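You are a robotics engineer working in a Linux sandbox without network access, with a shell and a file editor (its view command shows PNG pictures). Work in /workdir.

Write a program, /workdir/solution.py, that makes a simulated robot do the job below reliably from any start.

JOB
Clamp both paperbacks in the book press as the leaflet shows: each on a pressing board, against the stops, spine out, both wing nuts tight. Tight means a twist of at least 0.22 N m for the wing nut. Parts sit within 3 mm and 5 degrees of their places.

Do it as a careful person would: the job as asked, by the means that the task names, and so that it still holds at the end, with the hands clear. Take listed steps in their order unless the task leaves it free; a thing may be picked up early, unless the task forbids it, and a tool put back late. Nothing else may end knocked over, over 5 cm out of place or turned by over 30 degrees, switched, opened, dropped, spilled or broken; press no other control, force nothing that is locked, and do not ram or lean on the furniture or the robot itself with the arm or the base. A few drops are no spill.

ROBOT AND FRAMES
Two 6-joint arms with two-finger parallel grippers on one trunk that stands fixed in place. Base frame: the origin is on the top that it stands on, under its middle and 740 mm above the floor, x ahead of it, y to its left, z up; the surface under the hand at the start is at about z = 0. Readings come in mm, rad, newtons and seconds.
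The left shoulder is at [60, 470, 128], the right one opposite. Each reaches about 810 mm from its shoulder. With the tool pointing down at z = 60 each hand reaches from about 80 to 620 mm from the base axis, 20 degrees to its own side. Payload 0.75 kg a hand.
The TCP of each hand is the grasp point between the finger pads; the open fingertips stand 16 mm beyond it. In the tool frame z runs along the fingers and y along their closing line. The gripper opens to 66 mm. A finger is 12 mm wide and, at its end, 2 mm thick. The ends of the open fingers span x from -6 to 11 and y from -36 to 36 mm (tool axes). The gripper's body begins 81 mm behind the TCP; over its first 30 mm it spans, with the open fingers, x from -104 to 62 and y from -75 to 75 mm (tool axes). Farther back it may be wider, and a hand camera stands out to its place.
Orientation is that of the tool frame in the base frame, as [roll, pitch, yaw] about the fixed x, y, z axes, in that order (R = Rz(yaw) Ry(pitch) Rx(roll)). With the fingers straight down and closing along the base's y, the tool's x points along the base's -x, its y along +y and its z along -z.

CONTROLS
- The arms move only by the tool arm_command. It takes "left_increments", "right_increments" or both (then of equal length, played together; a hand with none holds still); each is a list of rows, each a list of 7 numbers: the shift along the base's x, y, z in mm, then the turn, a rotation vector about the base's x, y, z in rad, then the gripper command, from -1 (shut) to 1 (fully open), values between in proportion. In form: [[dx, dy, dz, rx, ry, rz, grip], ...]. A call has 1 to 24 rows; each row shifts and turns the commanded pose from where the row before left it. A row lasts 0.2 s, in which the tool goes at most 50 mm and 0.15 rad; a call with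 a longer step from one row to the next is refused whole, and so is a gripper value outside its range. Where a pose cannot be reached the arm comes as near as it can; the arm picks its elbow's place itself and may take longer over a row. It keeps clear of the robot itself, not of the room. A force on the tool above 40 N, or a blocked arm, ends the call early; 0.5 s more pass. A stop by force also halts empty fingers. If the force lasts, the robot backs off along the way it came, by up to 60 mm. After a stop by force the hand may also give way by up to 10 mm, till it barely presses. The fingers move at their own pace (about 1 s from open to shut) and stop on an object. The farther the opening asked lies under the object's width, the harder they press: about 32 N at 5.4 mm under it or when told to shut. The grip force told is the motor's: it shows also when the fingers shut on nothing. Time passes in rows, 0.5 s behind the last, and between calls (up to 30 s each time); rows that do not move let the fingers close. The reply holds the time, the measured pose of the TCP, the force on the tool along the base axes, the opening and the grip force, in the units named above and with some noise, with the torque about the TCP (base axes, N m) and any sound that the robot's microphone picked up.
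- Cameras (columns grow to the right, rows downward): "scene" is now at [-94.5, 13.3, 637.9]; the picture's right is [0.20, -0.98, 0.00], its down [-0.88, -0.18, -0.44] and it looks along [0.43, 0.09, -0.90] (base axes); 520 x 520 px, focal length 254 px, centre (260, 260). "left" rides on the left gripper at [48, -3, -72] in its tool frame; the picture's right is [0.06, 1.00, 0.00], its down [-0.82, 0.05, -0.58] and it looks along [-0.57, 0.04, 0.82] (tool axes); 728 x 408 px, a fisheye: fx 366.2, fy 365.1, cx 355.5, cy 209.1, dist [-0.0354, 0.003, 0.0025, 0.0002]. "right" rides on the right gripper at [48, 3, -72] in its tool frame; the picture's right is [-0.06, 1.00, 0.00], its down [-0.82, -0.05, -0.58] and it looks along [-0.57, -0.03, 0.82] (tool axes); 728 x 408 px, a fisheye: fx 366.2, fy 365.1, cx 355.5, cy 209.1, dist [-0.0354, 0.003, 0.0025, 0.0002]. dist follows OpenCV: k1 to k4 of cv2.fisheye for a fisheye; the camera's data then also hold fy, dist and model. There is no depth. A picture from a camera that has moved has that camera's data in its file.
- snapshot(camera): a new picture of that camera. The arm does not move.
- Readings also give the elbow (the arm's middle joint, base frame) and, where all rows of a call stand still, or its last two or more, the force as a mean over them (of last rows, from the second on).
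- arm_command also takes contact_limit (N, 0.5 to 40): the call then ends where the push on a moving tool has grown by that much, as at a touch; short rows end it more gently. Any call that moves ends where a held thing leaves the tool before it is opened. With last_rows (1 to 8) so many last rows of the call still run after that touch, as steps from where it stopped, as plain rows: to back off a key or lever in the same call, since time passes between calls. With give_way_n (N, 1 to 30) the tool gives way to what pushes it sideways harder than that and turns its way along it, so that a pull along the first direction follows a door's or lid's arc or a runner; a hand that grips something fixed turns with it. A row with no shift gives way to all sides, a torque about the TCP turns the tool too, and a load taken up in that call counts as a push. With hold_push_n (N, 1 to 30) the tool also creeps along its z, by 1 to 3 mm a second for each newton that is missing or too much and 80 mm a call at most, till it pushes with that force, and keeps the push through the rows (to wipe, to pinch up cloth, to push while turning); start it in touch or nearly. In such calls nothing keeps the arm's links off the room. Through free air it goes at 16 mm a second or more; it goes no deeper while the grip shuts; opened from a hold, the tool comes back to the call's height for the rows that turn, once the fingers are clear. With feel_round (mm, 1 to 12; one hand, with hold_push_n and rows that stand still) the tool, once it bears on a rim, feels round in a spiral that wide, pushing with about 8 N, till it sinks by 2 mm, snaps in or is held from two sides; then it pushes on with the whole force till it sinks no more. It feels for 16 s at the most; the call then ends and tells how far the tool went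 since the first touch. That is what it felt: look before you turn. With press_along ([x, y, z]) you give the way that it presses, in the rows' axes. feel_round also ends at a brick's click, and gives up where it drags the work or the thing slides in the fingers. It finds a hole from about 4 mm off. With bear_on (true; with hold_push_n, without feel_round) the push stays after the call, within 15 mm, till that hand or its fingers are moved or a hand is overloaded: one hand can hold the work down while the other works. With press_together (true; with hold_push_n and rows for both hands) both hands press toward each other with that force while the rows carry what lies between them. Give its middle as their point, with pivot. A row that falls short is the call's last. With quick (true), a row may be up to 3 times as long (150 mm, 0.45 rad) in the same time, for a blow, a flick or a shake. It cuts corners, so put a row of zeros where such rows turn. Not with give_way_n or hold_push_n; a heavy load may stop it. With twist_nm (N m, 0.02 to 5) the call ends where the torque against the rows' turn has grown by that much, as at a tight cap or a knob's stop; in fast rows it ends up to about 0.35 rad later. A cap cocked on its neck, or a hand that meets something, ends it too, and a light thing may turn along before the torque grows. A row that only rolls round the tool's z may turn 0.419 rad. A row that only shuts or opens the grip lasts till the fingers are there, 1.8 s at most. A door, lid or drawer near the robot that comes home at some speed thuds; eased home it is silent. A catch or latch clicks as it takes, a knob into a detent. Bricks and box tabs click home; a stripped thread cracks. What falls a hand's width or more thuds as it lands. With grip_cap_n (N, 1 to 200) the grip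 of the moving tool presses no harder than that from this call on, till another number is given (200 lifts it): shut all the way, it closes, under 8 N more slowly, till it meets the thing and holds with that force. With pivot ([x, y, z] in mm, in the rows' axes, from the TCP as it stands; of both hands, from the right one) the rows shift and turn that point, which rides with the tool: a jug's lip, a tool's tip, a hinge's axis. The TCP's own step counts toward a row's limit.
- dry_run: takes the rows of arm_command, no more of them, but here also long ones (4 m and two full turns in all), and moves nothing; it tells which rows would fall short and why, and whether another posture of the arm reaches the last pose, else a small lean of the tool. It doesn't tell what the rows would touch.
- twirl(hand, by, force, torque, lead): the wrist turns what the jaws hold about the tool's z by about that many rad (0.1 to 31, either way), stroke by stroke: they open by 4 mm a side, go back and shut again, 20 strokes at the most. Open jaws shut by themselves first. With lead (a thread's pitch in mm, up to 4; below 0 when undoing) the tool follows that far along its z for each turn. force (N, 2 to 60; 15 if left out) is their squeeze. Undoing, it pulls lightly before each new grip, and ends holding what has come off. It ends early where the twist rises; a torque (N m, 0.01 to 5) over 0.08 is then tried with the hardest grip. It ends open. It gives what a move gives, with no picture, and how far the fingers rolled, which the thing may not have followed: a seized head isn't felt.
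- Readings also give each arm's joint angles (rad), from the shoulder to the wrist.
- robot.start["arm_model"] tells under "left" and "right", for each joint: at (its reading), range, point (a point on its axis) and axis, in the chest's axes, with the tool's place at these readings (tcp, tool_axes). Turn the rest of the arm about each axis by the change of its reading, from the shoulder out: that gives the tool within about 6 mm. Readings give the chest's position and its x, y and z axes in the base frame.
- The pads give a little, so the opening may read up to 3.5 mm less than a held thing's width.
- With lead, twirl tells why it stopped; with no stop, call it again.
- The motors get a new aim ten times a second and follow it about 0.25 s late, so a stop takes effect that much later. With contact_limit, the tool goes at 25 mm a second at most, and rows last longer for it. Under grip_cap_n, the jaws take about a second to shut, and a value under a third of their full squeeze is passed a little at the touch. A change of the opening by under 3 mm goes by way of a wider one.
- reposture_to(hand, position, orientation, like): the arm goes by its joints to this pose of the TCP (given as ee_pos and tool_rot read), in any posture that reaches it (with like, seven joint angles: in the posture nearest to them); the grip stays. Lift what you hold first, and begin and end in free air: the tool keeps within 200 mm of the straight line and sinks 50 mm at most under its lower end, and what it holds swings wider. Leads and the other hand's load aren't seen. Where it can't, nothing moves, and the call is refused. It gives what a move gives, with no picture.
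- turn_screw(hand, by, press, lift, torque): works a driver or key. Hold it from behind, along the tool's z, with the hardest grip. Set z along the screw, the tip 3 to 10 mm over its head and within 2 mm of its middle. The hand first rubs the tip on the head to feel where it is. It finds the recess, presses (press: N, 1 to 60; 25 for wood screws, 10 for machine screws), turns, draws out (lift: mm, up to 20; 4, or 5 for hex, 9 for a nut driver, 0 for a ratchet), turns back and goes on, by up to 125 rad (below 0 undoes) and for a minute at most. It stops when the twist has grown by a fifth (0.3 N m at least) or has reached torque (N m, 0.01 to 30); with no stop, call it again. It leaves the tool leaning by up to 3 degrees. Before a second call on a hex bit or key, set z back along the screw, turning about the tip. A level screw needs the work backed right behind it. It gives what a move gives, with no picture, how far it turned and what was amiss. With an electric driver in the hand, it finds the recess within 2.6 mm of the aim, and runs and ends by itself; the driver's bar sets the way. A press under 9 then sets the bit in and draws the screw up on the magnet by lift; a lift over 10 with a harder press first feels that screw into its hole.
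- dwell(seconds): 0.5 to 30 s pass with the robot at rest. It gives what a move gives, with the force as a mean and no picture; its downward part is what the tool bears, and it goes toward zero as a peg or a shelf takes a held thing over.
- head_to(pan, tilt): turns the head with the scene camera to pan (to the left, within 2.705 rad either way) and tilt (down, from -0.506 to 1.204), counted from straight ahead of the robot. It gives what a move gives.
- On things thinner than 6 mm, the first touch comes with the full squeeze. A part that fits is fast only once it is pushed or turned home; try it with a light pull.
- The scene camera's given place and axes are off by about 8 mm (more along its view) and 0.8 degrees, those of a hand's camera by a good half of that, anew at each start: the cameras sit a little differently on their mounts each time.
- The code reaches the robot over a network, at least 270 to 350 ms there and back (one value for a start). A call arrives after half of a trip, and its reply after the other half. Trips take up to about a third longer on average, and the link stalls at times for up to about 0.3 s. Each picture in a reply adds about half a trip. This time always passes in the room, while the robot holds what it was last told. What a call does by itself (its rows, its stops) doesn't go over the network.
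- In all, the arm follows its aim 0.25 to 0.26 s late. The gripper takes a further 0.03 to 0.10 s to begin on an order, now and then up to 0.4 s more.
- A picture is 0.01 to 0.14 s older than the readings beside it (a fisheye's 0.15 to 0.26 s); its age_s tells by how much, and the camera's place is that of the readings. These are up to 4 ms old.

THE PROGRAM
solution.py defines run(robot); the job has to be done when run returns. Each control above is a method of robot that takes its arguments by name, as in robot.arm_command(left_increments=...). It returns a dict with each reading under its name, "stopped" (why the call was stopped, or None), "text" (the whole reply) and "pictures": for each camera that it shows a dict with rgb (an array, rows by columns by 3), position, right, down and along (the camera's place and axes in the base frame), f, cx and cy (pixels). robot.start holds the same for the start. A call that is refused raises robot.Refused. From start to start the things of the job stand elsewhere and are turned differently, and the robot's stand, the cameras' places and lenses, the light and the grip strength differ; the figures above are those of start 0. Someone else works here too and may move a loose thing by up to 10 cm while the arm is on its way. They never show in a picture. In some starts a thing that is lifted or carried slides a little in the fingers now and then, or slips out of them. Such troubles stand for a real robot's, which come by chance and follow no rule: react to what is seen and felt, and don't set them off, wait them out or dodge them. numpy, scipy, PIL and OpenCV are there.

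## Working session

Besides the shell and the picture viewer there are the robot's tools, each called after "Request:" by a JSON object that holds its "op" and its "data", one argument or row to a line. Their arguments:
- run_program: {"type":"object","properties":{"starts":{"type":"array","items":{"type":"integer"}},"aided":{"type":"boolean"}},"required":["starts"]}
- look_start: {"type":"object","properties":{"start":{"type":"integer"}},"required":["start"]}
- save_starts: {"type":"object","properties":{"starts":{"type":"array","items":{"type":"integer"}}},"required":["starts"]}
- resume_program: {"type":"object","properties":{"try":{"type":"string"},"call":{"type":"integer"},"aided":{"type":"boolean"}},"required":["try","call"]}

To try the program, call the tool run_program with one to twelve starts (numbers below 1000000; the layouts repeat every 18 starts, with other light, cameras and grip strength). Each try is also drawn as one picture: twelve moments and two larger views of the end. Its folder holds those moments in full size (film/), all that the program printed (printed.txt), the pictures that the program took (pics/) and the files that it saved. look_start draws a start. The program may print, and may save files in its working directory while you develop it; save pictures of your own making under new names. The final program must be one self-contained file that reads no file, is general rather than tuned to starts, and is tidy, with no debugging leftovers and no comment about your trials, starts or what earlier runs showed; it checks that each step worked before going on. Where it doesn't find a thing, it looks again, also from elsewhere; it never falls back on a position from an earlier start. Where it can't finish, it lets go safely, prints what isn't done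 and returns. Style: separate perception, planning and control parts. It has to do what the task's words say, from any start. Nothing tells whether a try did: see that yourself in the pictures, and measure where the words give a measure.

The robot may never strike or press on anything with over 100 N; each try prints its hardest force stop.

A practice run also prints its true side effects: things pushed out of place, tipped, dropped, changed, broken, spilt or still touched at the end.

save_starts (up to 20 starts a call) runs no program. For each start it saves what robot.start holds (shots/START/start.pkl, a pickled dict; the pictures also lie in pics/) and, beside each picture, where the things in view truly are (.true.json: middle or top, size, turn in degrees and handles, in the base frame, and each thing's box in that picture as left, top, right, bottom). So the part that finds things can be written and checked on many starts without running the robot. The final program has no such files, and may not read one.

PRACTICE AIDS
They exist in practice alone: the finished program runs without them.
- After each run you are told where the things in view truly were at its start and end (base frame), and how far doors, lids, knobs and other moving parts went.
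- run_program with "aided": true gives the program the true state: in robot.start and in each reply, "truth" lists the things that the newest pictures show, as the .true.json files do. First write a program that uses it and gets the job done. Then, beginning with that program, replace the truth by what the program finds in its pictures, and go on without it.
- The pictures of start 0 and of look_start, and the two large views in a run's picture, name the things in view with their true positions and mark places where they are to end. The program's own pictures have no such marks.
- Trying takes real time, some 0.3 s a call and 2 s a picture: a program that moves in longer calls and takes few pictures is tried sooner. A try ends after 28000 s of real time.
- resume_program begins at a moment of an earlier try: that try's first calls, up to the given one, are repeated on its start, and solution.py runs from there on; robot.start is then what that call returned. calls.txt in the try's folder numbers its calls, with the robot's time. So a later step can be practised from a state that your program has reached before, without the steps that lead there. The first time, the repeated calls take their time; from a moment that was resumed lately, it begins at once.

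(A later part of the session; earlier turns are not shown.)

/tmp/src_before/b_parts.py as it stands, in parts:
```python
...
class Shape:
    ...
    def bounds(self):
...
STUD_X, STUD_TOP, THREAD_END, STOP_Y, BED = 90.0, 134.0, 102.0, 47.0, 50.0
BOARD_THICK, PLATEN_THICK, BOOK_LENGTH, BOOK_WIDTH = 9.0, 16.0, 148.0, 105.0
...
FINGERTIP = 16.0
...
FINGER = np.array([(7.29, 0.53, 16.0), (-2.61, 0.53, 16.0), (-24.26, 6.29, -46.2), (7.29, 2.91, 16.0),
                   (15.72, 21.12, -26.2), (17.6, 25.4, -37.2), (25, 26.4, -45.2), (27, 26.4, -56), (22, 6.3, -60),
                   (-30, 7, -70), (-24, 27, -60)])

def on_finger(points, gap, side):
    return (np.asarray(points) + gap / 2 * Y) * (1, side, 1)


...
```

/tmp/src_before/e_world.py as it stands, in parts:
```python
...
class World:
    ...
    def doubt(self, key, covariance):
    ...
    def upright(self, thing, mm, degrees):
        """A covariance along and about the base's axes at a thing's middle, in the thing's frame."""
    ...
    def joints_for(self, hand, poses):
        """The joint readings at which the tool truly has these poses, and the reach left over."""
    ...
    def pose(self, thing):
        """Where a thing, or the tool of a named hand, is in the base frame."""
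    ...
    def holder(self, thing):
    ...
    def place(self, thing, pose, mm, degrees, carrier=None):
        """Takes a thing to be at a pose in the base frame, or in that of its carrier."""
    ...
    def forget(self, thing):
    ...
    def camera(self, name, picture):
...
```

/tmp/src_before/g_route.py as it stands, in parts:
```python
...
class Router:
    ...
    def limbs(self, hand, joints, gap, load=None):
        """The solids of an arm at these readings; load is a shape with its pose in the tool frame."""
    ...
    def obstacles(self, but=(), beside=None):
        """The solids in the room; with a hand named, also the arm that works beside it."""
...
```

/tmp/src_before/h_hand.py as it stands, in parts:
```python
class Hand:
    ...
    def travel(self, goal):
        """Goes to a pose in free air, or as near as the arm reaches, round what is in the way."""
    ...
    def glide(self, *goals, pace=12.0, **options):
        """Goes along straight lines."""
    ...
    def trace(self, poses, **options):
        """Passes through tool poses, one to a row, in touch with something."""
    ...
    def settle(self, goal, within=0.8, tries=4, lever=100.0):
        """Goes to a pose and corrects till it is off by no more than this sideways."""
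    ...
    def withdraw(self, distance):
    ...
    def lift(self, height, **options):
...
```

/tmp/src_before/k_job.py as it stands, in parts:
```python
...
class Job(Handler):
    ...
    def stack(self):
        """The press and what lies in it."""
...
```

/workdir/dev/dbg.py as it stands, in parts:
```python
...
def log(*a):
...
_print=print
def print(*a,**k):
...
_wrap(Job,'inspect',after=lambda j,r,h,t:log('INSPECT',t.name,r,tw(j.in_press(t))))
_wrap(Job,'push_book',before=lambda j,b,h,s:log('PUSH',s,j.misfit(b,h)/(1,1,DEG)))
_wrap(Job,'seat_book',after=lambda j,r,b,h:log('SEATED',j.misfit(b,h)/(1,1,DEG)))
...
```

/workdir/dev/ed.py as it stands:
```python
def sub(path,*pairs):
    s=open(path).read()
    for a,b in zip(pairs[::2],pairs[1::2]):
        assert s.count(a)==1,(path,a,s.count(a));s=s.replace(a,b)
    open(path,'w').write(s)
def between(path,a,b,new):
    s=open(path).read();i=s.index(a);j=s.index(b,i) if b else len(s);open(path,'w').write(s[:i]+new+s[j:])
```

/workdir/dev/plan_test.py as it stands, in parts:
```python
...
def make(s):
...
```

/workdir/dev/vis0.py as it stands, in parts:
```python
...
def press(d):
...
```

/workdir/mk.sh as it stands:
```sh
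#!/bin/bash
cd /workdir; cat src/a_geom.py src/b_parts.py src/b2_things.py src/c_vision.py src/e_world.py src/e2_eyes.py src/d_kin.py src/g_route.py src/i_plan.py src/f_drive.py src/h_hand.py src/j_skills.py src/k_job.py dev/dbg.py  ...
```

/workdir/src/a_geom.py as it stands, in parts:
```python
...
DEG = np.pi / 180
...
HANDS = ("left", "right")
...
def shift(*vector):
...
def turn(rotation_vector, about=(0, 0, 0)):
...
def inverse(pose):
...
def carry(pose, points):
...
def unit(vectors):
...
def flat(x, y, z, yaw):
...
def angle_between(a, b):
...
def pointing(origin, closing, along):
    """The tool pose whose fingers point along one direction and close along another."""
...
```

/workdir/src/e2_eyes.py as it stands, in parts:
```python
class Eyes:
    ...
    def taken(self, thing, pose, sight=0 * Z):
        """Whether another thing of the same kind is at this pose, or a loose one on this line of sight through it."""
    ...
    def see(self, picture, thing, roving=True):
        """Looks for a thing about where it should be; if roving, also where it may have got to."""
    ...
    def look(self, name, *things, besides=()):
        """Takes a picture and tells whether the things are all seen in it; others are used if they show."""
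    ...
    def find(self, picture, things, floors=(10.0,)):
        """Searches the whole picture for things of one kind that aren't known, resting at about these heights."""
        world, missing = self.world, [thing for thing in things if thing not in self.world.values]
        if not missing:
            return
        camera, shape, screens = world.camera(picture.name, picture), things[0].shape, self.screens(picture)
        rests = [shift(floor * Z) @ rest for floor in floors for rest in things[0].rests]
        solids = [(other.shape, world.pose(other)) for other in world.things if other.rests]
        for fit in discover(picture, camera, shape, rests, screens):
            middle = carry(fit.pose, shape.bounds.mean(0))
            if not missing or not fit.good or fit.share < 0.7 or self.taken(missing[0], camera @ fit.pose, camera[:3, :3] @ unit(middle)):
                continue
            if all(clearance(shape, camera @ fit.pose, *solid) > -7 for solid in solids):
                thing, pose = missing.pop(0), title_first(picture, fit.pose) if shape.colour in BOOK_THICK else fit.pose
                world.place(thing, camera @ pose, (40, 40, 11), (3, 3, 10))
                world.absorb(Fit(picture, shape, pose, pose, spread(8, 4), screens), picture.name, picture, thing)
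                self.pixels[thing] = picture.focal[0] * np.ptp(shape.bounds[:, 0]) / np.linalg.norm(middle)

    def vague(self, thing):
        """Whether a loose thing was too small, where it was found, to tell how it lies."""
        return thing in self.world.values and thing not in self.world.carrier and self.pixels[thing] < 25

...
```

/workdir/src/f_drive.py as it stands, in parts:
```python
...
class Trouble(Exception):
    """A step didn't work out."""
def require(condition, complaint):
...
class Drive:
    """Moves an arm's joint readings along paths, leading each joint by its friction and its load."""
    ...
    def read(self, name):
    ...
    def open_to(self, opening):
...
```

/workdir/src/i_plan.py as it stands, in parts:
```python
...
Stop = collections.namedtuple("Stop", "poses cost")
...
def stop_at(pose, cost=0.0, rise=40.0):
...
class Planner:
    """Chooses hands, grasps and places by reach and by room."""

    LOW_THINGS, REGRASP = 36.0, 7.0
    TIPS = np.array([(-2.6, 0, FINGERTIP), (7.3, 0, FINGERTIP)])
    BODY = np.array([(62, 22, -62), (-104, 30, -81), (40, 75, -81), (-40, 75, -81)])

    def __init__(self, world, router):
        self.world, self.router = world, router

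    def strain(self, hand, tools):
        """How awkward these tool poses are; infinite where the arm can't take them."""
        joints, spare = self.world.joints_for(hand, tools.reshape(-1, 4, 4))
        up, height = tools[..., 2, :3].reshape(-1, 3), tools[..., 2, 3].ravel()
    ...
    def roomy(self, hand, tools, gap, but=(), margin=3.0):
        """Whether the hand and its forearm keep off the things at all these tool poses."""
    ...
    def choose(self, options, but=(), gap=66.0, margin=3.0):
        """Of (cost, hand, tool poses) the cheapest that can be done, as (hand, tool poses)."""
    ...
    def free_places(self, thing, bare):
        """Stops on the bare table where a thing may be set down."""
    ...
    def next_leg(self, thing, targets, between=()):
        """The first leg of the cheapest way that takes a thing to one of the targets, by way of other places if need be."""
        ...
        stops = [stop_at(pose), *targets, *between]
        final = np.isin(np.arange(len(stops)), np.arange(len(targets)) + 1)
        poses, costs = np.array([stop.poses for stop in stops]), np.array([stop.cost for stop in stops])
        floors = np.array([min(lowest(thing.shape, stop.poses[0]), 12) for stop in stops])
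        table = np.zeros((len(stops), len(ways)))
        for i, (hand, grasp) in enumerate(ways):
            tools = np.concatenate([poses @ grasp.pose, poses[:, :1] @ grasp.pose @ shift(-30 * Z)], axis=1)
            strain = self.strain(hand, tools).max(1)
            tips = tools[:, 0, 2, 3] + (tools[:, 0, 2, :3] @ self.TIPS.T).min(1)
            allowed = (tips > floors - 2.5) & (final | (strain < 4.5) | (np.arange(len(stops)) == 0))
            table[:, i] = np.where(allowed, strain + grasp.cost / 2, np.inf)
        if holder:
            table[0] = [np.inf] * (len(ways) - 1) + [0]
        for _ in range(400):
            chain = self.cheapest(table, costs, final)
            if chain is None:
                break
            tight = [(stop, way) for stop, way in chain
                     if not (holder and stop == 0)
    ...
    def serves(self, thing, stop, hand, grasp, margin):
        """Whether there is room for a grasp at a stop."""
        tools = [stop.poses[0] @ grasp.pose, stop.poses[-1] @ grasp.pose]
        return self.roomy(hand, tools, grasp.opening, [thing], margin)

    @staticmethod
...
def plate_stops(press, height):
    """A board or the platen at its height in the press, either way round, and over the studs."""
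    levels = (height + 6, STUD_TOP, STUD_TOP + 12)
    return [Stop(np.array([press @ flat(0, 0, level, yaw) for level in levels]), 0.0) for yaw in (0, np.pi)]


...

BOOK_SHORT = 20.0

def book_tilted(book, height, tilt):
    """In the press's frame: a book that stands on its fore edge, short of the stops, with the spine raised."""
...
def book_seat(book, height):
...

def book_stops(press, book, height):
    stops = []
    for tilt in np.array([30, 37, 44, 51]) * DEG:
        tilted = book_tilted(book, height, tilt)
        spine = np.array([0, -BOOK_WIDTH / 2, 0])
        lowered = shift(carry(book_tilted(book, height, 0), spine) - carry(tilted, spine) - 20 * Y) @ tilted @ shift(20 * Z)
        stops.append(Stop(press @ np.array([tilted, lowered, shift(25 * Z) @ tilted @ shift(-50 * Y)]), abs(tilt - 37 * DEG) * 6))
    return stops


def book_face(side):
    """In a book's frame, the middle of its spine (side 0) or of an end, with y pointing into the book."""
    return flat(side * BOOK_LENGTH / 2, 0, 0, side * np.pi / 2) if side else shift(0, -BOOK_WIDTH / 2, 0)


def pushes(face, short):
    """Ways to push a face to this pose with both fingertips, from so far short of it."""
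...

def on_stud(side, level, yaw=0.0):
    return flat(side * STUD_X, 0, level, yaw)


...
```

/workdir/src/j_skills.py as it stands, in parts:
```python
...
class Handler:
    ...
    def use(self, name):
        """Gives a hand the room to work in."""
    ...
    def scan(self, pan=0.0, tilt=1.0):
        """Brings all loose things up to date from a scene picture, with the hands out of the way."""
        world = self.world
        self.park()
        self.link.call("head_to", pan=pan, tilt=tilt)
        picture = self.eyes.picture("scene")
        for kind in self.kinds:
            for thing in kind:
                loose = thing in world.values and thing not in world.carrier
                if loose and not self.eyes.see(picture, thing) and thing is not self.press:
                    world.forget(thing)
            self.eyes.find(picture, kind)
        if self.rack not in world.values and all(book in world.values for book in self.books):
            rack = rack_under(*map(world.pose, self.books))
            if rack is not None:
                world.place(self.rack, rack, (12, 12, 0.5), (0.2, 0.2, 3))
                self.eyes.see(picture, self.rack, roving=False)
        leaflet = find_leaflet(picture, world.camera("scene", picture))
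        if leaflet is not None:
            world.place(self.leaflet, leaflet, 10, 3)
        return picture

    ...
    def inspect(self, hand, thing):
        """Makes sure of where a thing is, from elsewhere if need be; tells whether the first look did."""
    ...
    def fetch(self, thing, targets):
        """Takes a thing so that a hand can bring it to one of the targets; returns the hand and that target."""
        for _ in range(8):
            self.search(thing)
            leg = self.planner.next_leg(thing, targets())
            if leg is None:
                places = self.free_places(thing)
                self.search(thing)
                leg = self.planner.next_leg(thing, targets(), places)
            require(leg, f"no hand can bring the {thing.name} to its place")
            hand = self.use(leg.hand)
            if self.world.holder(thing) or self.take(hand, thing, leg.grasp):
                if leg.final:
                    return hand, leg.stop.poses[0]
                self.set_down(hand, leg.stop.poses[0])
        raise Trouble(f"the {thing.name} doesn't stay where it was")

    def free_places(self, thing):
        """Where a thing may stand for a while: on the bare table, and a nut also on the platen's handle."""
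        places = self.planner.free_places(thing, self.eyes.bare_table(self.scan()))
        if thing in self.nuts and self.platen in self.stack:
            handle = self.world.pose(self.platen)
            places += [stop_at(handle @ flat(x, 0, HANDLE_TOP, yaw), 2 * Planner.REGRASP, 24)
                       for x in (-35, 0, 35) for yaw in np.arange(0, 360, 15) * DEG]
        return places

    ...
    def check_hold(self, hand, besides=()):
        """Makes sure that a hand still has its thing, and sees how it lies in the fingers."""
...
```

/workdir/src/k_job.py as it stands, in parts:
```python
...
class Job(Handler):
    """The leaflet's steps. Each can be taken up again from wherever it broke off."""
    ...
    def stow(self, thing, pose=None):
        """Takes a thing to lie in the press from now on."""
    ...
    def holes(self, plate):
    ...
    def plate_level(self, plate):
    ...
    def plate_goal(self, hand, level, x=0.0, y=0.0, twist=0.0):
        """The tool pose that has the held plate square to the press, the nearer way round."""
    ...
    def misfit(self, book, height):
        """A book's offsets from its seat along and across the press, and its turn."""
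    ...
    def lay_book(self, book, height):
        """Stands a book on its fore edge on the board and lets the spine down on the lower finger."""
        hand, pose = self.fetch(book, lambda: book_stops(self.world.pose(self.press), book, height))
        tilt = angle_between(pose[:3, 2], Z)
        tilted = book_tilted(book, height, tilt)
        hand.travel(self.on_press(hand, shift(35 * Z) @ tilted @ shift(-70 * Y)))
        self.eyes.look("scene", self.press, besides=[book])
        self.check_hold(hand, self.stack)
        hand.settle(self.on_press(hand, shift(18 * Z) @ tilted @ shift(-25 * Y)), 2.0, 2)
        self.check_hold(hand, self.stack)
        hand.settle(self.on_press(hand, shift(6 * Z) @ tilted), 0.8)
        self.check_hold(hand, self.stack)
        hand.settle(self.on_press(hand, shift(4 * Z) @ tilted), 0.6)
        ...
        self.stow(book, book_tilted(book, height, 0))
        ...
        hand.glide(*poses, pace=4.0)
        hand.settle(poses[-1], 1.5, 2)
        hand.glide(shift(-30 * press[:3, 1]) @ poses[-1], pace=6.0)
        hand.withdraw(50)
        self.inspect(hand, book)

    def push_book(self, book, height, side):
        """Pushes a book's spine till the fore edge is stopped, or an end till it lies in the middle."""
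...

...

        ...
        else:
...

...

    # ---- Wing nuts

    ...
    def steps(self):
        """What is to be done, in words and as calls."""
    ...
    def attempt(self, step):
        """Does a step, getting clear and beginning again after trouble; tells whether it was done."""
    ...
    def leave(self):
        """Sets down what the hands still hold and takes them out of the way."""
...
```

```bash
cd /workdir; cp -r src /tmp/src_025; python - <<'E'
import sys;sys.path.insert(0,'dev')
from ed import *
sub('src/e2_eyes.py',
"""            if not missing or not fit.good or fit.share < 0.7 or self.taken(missing[0], camera @ fit.pose, camera[:3, :3] @ unit(middle)):
                continue
""","""            plain = fit.good and fit.share >= 0.7 and fit.count >= 40
            if not missing or not plain or self.taken(missing[0], camera @ fit.pose, camera[:3, :3] @ unit(middle)):
                continue
""","self.pixels[thing] < 25","self.pixels[thing] < 32")
sub('src/j_skills.py',
"""                if loose and not self.eyes.see(picture, thing) and thing is not self.press:
""","""                if loose and not self.eyes.see(picture, thing) and thing not in (self.press, *self.nuts):
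""",
"""            require(leg, f"no hand can bring the {thing.name} to its place")
""","""            if leg is None and not self.world.holder(thing):
                self.world.forget(thing)
            require(leg, f"no hand can bring the {thing.name} to its place")
""",
"""        if thing in self.nuts and self.platen in self.stack:
""","""        if self.world.holder(thing):
            places += [stop_at(shift(8 * Z) @ place.poses[0], 2 * Planner.REGRASP) for place in places]
        if thing in self.nuts and self.platen in self.stack:
""")
sub('src/i_plan.py',
"""            allowed = (tips > floors - 2.5) & (final | (strain < 4.5) | (np.arange(len(stops)) == 0))
""","""            as_held = bool(holder) and i == len(ways) - 1
            allowed = ((tips > floors - 2.5) | as_held) & (final | (strain < 4.5) | (np.arange(len(stops)) == 0))
""",
"""        tools = [stop.poses[0] @ grasp.pose, stop.poses[-1] @ grasp.pose]
        return self.roomy(hand, tools, grasp.opening, [thing], margin)
""","""        return self.roomy(hand, stop.poses @ grasp.pose, grasp.opening, [thing], margin)
""",
"""    levels = (height + 6, STUD_TOP, STUD_TOP + 12)
    return [Stop(np.array([press @ flat(0, 0, level, yaw) for level in levels]), 0.0) for yaw in (0, np.pi)]
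""","""    return [Stop(np.array([press @ flat(0, 0, level, yaw) for level in (height + over, STUD_TOP, STUD_TOP + 12)]), cost)
            for yaw in (0, np.pi) for over, cost in ((6, 0.0), (12, 3 * Planner.REGRASP))]
""",
"BOOK_SHORT = 20.0","BOOK_SHORT, BOOK_RETREAT = 25.0, 34.0",
"""        lowered = shift(carry(book_tilted(book, height, 0), spine) - carry(tilted, spine) - 20 * Y) @ tilted @ shift(20 * Z)
        stops.append(Stop(press @ np.array([tilted, lowered, shift(25 * Z) @ tilted @ shift(-50 * Y)]), abs(tilt - 37 * DEG) * 6))
""","""        lowered = shift(carry(book_tilted(book, height, 0), spine) - carry(tilted, spine)) @ tilted @ shift(14 * Z)
        poses = [tilted, lowered, lowered @ shift(-BOOK_RETREAT * Y), shift(25 * Z) @ tilted @ shift(-50 * Y)]
        stops.append(Stop(press @ np.array(poses), abs(tilt - 37 * DEG) * 6))
""")
E
grep -n "Stop(\|\.poses" src/*.py
```

```text
src/i_plan.py:14:    return Stop(np.array([pose, shift(rise / 2 * Z) @ pose, shift(rise * Z) @ pose]), cost)
src/i_plan.py:102:        poses, costs = np.array([stop.poses for stop in stops]), np.array([stop.cost for stop in stops])
src/i_plan.py:103:        floors = np.array([min(lowest(thing.shape, stop.poses[0]), 12) for stop in stops])
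src/i_plan.py:129:        return self.roomy(hand, stop.poses @ grasp.pose, grasp.opening, [thing], margin)
src/i_plan.py:152:    return [Stop(np.array([press @ flat(0, 0, level, yaw) for level in (height + over, STUD_TOP, STUD_TOP + 12)]), cost)
src/i_plan.py:188:        stops.append(Stop(press @ np.array(poses), abs(tilt - 37 * DEG) * 6))
src/i_plan.py:213:    return [Stop(press @ np.array([on_stud(side, level, yaw) for level in (THREAD_START, STUD_TOP + 8, STUD_TOP + 24)]), 0.0)
src/j_skills.py:142:                    return hand, leg.stop.poses[0]
src/j_skills.py:143:                self.set_down(hand, leg.stop.poses[0])
src/j_skills.py:150:            places += [stop_at(shift(8 * Z) @ place.poses[0], 2 * Planner.REGRASP) for place in places]
src/k_job.py:345:                    self.set_down(hand, leg.stop.poses[0])
```

```bash
cd /workdir; python - <<'E'
import sys;sys.path.insert(0,'dev')
from ed import *
between('src/i_plan.py','def book_stops','def book_face','''def book_stops(press, book, height):
    """A tilted book on its board, and where the hand would have it with the spine let down and in drawing back."""
    stops = []
    for tilt in np.array([30, 37, 44, 51]) * DEG:
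        tilted, spine = book_tilted(book, height, tilt), -BOOK_WIDTH / 2 * Y
        lowered = shift(carry(book_tilted(book, height, 0) - tilted, spine)) @ tilted @ shift(17 * Z)
        poses = [tilted, lowered @ shift(-6 * Y), lowered @ shift(-BOOK_RETREAT * Y)]
        stops.append(Stop(press @ np.array(poses), abs(tilt - 37 * DEG) * 6))
    return stops


''')
sub('src/k_job.py',
"""        hand.settle(poses[-1], 1.5, 2)
        hand.glide(shift(-30 * press[:3, 1]) @ poses[-1], pace=6.0)
        hand.withdraw(50)
""","""        hand.settle(poses[-1], 1.5, 1)
        hand.glide(shift(-BOOK_RETREAT * (press @ tilted)[:3, 1]) @ poses[-1], pace=6.0)
        hand.lift(45)
""")
E
./mk.sh; cat > dev/q2.py <<'E'
exec(open('/workdir/dev/plan_test.py').read())
for s in range(18):
    j,bare=make(s);w=j.world;P=w.pose(j.press);out=[]
    for k,(book,h) in enumerate(((j.books[0],59),(j.books[1],88))):
        w.place(j.boards[k],flat(0,0,h-9,0),1,1,j.press)
        T=book_stops(P,book,h);leg=j.planner.next_leg(book,T);via=''
        if not leg:
            leg=j.planner.next_leg(book,T,j.planner.free_places(book,bare));via='via '
            if leg: w.place(book,leg.stop.poses[0],1,1);leg=j.planner.next_leg(book,T)
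        if leg:
            tilt=angle_between(leg.stop.poses[0][:3,2],Z)/DEG
            obs=j.router.obstacles([book]+j.stack)
            room=[j.router.room(j.router.limbs(leg.hand,q,66),obs,-50) for q in w.joints_for(leg.hand,leg.stop.poses@leg.grasp.pose)[0]]
            out.append('%s%s g%d tilt %.0f room %s'%(via,leg.hand,[i for i,g in enumerate(book.grasps) if g is leg.grasp][0],tilt,np.round(room)))
        else: out.append(None)
        w.place(book,book_seat(book,h),1,1,j.press)
    _print(s,out)
E
python dev/q2.py 2>&1 | tail -20
```

```text
0 ['via left g10 tilt 37 room [40. 28. 23.]', 'via left g10 tilt 37 room [40. 40. 26.]']
1 ['right g4 tilt 44 room [40. 30. 40.]', 'right g3 tilt 51 room [40. 40. 40.]']
2 ['right g3 tilt 37 room [40. 39. 17.]', 'right g3 tilt 37 room [40. 40. 40.]']
3 ['via left g10 tilt 37 room [40. 40. 40.]', 'via left g10 tilt 37 room [40. 40. 40.]']
4 ['via left g10 tilt 37 room [40. 40. 40.]', 'via left g10 tilt 37 room [40. 40. 40.]']
5 ['via left g10 tilt 37 room [40. 40. 40.]', 'via left g10 tilt 37 room [40. 40. 40.]']
6 ['via left g10 tilt 37 room [15. 11. 11.]', 'via left g10 tilt 37 room [15. 11. 11.]']
7 ['right g4 tilt 44 room [40. 31. 40.]', 'right g3 tilt 51 room [40. 40. 40.]']
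8 ['via left g3 tilt 37 room [40. 28. 23.]', 'via left g10 tilt 37 room [40. 26. 18.]']
9 ['right g5 tilt 37 room [39. 24. 14.]', 'right g5 tilt 37 room [38. 24. 14.]']
10 ['right g4 tilt 37 room [40. 13. 18.]', 'right g3 tilt 37 room [40. 38. 40.]']
11 ['via left g10 tilt 37 room [40. 40. 40.]', 'via left g10 tilt 37 room [40. 40. 40.]']
12 ['via left g10 tilt 37 room [40. 40. 40.]', 'via left g10 tilt 37 room [40. 40. 40.]']
13 ['right g3 tilt 30 room [40. 40. 40.]', 'right g2 tilt 37 room [40. 40. 40.]']
14 ['via left g10 tilt 37 room [40. 36. 31.]', 'via left g10 tilt 37 room [40. 40. 31.]']
15 ['right g4 tilt 37 room [40. 35. 18.]', 'right g3 tilt 37 room [40. 40. 40.]']
16 ['right g8 tilt 37 room [40. 40. 30.]', 'right g6 tilt 37 room [40. 40. 40.]']
17 ['right g3 tilt 51 room [40.  1.  3.]', 'right g3 tilt 37 room [40. 38. 40.]']
```

```bash
cd /workdir; python - <<'E'
import sys;sys.path.insert(0,'dev')
from ed import *
between('src/i_plan.py','def book_stops','def book_face','''def book_stops(press, book, height):
    """A tilted book on its board, and where the hand would have it with the spine let down and in drawing back."""
    stops = []
    for tilt in np.array([30, 37, 44, 51, 58]) * DEG:
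        tilted, spine = book_tilted(book, height, tilt), -BOOK_WIDTH / 2 * Y
        lowered = shift(carry(book_tilted(book, height, 0) - tilted, spine) - 6 * Y) @ tilted @ shift(17 * Z)
        stops.append(Stop(press @ np.array([tilted, lowered, lowered @ shift(-BOOK_RETREAT * Y)]), abs(tilt - 37 * DEG) * 6))
    return stops


''')
E
./mk.sh; python dev/q2.py 2>&1 | tail -20
```

```text
0 ['via left g10 tilt 37 room [40. 24. 20.]', 'via left g10 tilt 37 room [40. 40. 20.]']
1 ['right g4 tilt 44 room [40. 28. 40.]', 'right g3 tilt 51 room [40. 40. 40.]']
2 ['right g3 tilt 37 room [40. 38. 12.]', 'right g3 tilt 37 room [40. 40. 40.]']
3 ['via left g10 tilt 37 room [40. 40. 40.]', 'via left g10 tilt 37 room [40. 40. 40.]']
4 ['via left g10 tilt 37 room [40. 40. 40.]', 'via left g10 tilt 37 room [40. 40. 40.]']
5 ['via left g10 tilt 37 room [40. 40. 40.]', 'via left g10 tilt 37 room [40. 40. 40.]']
6 ['via left g10 tilt 37 room [15. 11. 11.]', 'via left g10 tilt 37 room [15. 11. 11.]']
7 ['right g4 tilt 44 room [40. 30. 40.]', 'right g3 tilt 51 room [40. 40. 40.]']
8 ['via left g3 tilt 37 room [40. 25. 19.]', 'via left g10 tilt 37 room [40. 23. 14.]']
9 ['right g5 tilt 37 room [39. 23. 10.]', 'right g5 tilt 37 room [38. 23. 10.]']
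10 ['right g4 tilt 44 room [40. 14. 20.]', 'right g3 tilt 37 room [40. 34. 40.]']
11 ['via left g10 tilt 37 room [40. 40. 40.]', 'via left g10 tilt 37 room [40. 40. 40.]']
12 ['via left g10 tilt 37 room [40. 36. 40.]', 'via left g10 tilt 37 room [40. 40. 40.]']
13 ['right g3 tilt 30 room [40. 40. 40.]', 'right g2 tilt 37 room [40. 40. 40.]']
14 ['via left g10 tilt 44 room [40. 40. 32.]', 'via left g10 tilt 37 room [40. 40. 27.]']
15 ['right g4 tilt 37 room [40. 32. 13.]', 'right g3 tilt 37 room [40. 40. 40.]']
16 ['right g8 tilt 37 room [40. 40. 25.]', 'right g6 tilt 37 room [40. 40. 36.]']
17 ['right g3 tilt 58 room [40.  8. 17.]', 'right g3 tilt 37 room [40. 34. 40.]']
```

```bash
cd /workdir; python - <<'E'
import sys;sys.path.insert(0,'dev')
from ed import *
between('src/i_plan.py','def book_face','def on_stud','''def pushes(book, seat, short):
    """Ways to push a book's spine with both fingertips, from so far short of its seat till it is there."""
    options = []
    for hand, lean in itertools.product(HANDS, np.array([0, 10, 22, 35, 50, 60]) * DEG):
        tool = turn(lean * X) @ pointing(0 * Z, -X, -Z)
        bulge = (book.shape.bounds[1, 2] + 2) * max(np.tan(FINGER_TAPER - lean), 0)
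        tool = shift((0, -BOOK_WIDTH / 2 - bulge, -2) - carry(tool, FINGER_ENDS[0])) @ tool
        options.append((4 * abs(lean - 22 * DEG), hand, [seat @ shift(y * Y) @ tool for y in (0, -short)]))
    return options


def strokes(book, pose):
    """Ways to set the shut fingertips on the cover of a book that lies at this pose."""
    options = []
    for hand, heading, lean in itertools.product(HANDS, np.arange(0, 360, 45) * DEG, np.array([-30, -15, 0, 15, 30]) * DEG):
        tool = turn(heading * Z) @ turn(lean * Y) @ pointing(0 * Z, Y, -Z)
        tip = min(carry(tool, FINGER_ENDS), key=lambda point: point[2])
        tool = shift(carry(pose, 10 * Y) + book.shape.bounds[1, 2] * Z - tip) @ tool
        options.append((abs(lean), hand, [tool, shift(55 * Z) @ tool]))
    return options


''')
sub('src/i_plan.py',"""    TIPS = np.array([(-2.6, 0, FINGERTIP), (7.3, 0, FINGERTIP)])
""","","self.TIPS.T","FINGER_ENDS.T")
sub('src/b_parts.py',"""

def on_finger(""","""FINGER_ENDS, FINGER_TAPER = FINGER[[1, 0]] * (1, 0, 1), 19 * DEG


def on_finger(""")
between('src/k_job.py','    def push_book','    # ---- Wing nuts','''    def push_book(self, book, height):
        """Pushes a book's spine till the fore edge is stopped."""
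        world, (x, y, yaw) = self.world, self.misfit(book, height)
        seat, short = shift(x * X) @ book_seat(book, height), max(-y, 0) + 33 * abs(yaw) + 7
        name, tools = self.planner.choose(pushes(book, world.pose(self.press) @ seat, short), [book])
        require(name, f"no hand reaches the spine of the {book.name}")
        hand, tool = self.use(name), inverse(world.pose(self.press)) @ tools[0]

        def goal(ahead, up=0.0):
            return world.pose(self.press) @ shift(0, ahead, up) @ tool

        hand.travel(goal(-short - 15, 55))
        hand.drive.open_to(Drive.OPEN)
        require(self.eyes.look(name, self.press, besides=self.stack[1:]), "the press is out of sight")
        hand.settle(goal(-short), 1.2, 3)
        hand.glide(goal(-2), pace=2.5, touching=True)
        hand.glide(goal(2), pace=1.5, touching=True)
        hand.glide(goal(-12), goal(-25, 55))
        self.stow(book, seat)
        world.doubt(book, world.upright(book, (3, 2, 0), (0, 0, 2)))
        self.inspect(hand, book)

    def slide_book(self, book, way, force=7.0):
        """Sets the fingertips on a book's cover and draws it by a shift in the press's frame."""
        world = self.world
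        name, tools = self.planner.choose(strokes(book, world.pose(book)), [book], 6.0)
        require(name, f"no hand reaches the cover of the {book.name}")
        hand, way = self.use(name), world.pose(self.press)[:3, :3] @ way
        hand.travel(tools[1])
        hand.drive.open_to(6.0)
        hand.settle(shift(4 * Z) @ tools[0], 1.5, 2)
        hand.glide(tools[0], pace=2.0, touching=True, push=-force * Z)
        start, aim = hand.pose, way
        for _ in range(4):
            hand.glide(shift(aim) @ start, pace=2.0, touching=True, push=-force * Z)
            missing = (way - (hand.pose - start)[:3, 3]) * (1, 1, 0)
            if np.linalg.norm(missing) < 0.5:
                break
            aim = aim + missing
        self.stow(book, inverse(world.pose(self.press)) @ shift(way - missing) @ world.pose(book))
        world.doubt(book, world.upright(book, (2, 2, 0), (0, 0, 2)))
        hand.glide(shift(5 * Z) @ hand.pose, pace=1.5)
        hand.lift(55)
        hand.drive.open_to(Drive.OPEN)
        self.inspect(hand, book)

    def seat_book(self, book, height):
        """Lays a book on its board and brings it against the stops and to the middle."""
        if book not in self.stack:
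            self.lay_book(book, height)
        for _ in range(4):
            self.push_book(book, height)
            x, y, yaw = self.misfit(book, height)
            if abs(x) < 3 and y > -4.0 and abs(yaw) < 2 * DEG:
                return
        raise Trouble(f"the {book.name} doesn't come to its place")

''')
sub('dev/dbg.py',"before=lambda j,b,h,s:log('PUSH',s,j.misfit(b,h)/(1,1,DEG)))","before=lambda j,b,h:log('PUSH',j.misfit(b,h)/(1,1,DEG)))\n_wrap(Job,'slide_book',before=lambda j,b,w,*a:log('SLIDE',w,a))")
E
cat > dev/e1.py <<'E'
def star(size):
    k=np.arange(1,23);r=size*np.interp(k,(0,2,19,22),(0,1,1,0))*np.sin(k*2*np.pi/7);h=0.15*k+_S['rng'].uniform(0,6.3)
    return np.column_stack([r*np.cos(h),r*np.sin(h),0.4*size*np.interp(k,(0,2,19,22),(0,1,1,0))*np.sin(0.65*k)/130])
VAR=[('circle1.4/7',wiggle,1.4,7),('star3.5/4',star,3.5,4),('star3.5/7',star,3.5,7),('star5/5',star,5,5),('star2.5/2',star,2.5,2)]
_lp=Job.lower_plate
def lower_plate(j,hand,plate,height):
    rng=_S['rng']
    if height==BED:
      for t in range(20):
        name,pat,size,force=VAR[t%5];a=rng.uniform(0,6.3);c=np.array([2*np.cos(a),2*np.sin(a),rng.normal()*.25*DEG])
        hand.glide(j.plate_goal(hand,110,*c),pace=4.,touching=True)
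        hand.glide(j.plate_goal(hand,100.5,*c),pace=4.,touching=True,push=-2*Z);j.check_hold(hand,j.stack)
        n=0
        while j.plate_level(plate)>99.9 and n<3:
            n+=1;hand.trace([j.plate_goal(hand,100,*p) for p in c+pat(size)],push=-force*Z);j.check_hold(hand,j.stack)
        log('LEDGE',name,'n',n,'passed',j.plate_level(plate)<=99.9,j.holes(plate)[:,2])
    _lp(j,hand,plate,height)
Job.lower_plate=lower_plate
def seat_book(j,book,height):
    rng=_S['rng']
    if book not in j.stack: j.lay_book(book,height)
    def slide(way,force):
        a=j.misfit(book,height);n=_S['n'];j.slide_book(book,np.array([*way,0]),force);b=j.misfit(book,height)
        log('SLID force',force,'way',np.array(way),'went',(b-a)/(1,1,DEG),'now',b/(1,1,DEG),'calls',_S['n']-n)
    def push():
        a=j.misfit(book,height);j.push_book(book,height);b=j.misfit(book,height);log('PUSHED from',a/(1,1,DEG),'to',b/(1,1,DEG))
    x,y,_=j.misfit(book,height);slide((-x,-y-5),7.);push()
    for force in (7.,4.,10.):
        slide((rng.choice([-1,1])*rng.uniform(3,6),0),force);slide((-j.misfit(book,height)[0],0),force)
    push()
Job.seat_book=seat_book
def run(robot):
    _S['step']=-1;_S['n']=0;_S['record']=False;_S['rng']=np.random.default_rng(1)
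    try:
        j=Job(robot)
        for _,s in j.steps()[:3]:
            if not j.attempt(s): break
        j.leave()
    except Exception: print(traceback.format_exc()[-700:])
E
./mk.sh dev/e1.py; cat dev/mock.py | head -60; cat dev/mock_extra.py
```

```text
import sys;args=sys.argv[1:];__name__='x'
exec(open('/workdir/dev/plan_test.py').read())
VERB=args and args[0]=='-v'
def log(*a):
    if VERB: _print(*a)
    elif a[0]=='PLAN' and a[-1]: _print(a[1][:2]+':'+a[-1][0][0].upper()+str(a[-1][2]),end=' ')
    elif a[0]=='TURN' and _S.get('lt')!=(a[1],a[3]) and a[5] is None: _S['lt']=(a[1],a[3]);_print(a[2][0],a[3],end=' ')
if VERB: args=args[1:]
class Mock:
    Refused=Exception
    def __init__(s,k):
        s.start=pickle.load(open(f'/workdir/shots/{k}/start.pkl','rb'));s.r={a:b for a,b in s.start.items() if a!='pictures'};s.k=k;s.rows=0;s.calls=0
        s.arm={h:Kinematics(s.r['arm_model'][h],s.r['chest position']) for h in HANDS}
        s.T={h:s.arm[h].tool(np.array(s.r[h+'_joint angles'])[s.arm[h].used]*s.arm[h].signs) for h in HANDS}
    def arm_command(s,**k):
        s.calls+=1
        for h in HANDS:
            rows=k.get(h+'_increments',[]);assert len(rows)<=24
            for r in rows:
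                s.rows+=1;assert np.linalg.norm(r[:3])<=50 and np.linalg.norm(r[3:6])<=.419,r
                T=turn(r[3:6])@s.T[h];T[:3,3]=s.T[h][:3,3]+r[:3];s.T[h]=T
                q,sp=s.arm[h].solve(T)
                if (sp<0 or s.arm[h].room(q)<0) and not hasattr(s,'said'): s.said=1;print('  OUT OF REACH',h,sp,q,sys._getframe(5).f_code.co_name)
                s.r[h+'_joint angles']=list(np.insert(q*s.arm[h].signs,2,0));g=33*(r[6]+1)
                if g<1:
                    j=_S['job'];w=j.world;th=w.held(h)
                    g=j.grasps[h].width if th else min([(np.dot((1,60),separation(w.pose(t)@x.pose,T)),x.width) for t in w.things for x in t.grasps])[1]
                s.r[h+'_finger_gap']=g
            if rows:
                j=_S['job'];tz=0;T=s.T[h]
                for n in j.nuts:
                    if n in j.stack and separation(j.world.pose(n),T)[0]<38 and j.nut_level(n)<121.9 and rows[0][3:6]@T[:3,2]>0: tz=.5
                s.r[h+'_torque']=list(-tz*T[:3,2])
        return dict(s.r)
    def reposture_to(s,**k): return dict(s.r)
    def head_to(s,**k): return dict(s.r)
    def dwell(s,**k): return dict(s.r)
    def snapshot(s,camera): s.calls+=1;return dict(stopped=None,pictures=s.start['pictures'])
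Drive.BAND=Drive.BAND*1e-6
class FP:
    def __init__(s,n): s.name=n;s.given_pose=np.eye(4)
Eyes.picture=lambda s,n,**k:(s.link.call('snapshot',camera=n),FP(n))[1];Eyes.see=lambda s,p,t,**k:True;Eyes.check_fingers=lambda s,h:True
def _f(s,p,things,floors=None):
    j=_S['job'];E=everything(j)
    for t in things:
        if t not in s.world.values: s.world.place(t,_S['w0'].values[_S['E0'][E.index(t)]],1,1);s.pixels[t]=15 if p.name=='scene' and t in j.nuts else 99
Eyes.find=_f
def find_leaflet(p,c): return _S['w0'].values[_S['E0'][1]]
def save(*a):pass
if os.path.exists('/workdir/dev/mock_extra.py'): exec(open('/workdir/dev/mock_extra.py').read())
for k in map(int,args):
    j0,bare=make(k);_S['w0']=j0.world;_S['E0']=everything(j0);Eyes.bare_table=lambda s,p:bare
    m=Mock(k);t=time.time();run(m);print('start',k,'calls',m.calls,'rows',m.rows,'%.0fs'%(time.time()-t),flush=True)
_route=Router.route
def _r(s,hand,goal,**k):
    r=_route(s,hand,goal,**k)
    if r is None:
        d=s.world.drives[hand];end=s.world.joints_for(hand,goal)[0];print(' start',d.joints/DEG,'end',end/DEG,goal[:3,3])
        obs=s.obstacles(beside=hand);names=[t.name for t in s.world.things if not s.world.holder(t)]+['hand','fore','mast']
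        for h in(0,260,380):
            up,down=np.vstack(s.way_out(hand,s.world.tool(hand),h,130)),np.vstack(s.way_out(hand,goal,h,130))[::-1];path=np.vstack([up,np.linspace(up[-1],down[0],30),down]);o=''
            for q in path[::4]:
                L=s.limbs(hand,q,d.gap,s.load(hand));c=[(clearance(*l,*ob),i,n) for i,l in enumerate(L) for ob,n in zip(obs,names)]+[(lowest(*l)-25,i,'floor') for i,l in enumerate(L)]
                c=min(c);o+=' %d:%d%s'%(c[0],c[1],c[2][:3]) if c[0]<26 else ' .'
            print('  ',h,'jump %.2f %.2f'%(np.abs(np.diff(up,axis=0)).max(),np.abs(np.diff(down,axis=0)).max()),o)
    return r
Router.route=_r
```

```bash
cd /workdir; export OMP_NUM_THREADS=1 OPENBLAS_NUM_THREADS=1; (timeout 500 python dev/mock.py 5 8 > /tmp/a.txt 2>&1 & timeout 500 python dev/mock.py 17 6 > /tmp/b.txt 2>&1; wait); cut -c1-250 /tmp/a.txt /tmp/b.txt | head -40
```

```text
pr:L[0] gr:R[3] gr:L[10] start 5 calls 249 rows 1404 22s
pr:L[0] gr:R[4] gr:L[3] start 8 calls 259 rows 1465 22s
pr:L[0] gr:R[3] start 17 calls 230 rows 1319 19s
pr:L[0] gr:R[2] gr:L[10] start 6 calls 254 rows 1399 23s
```

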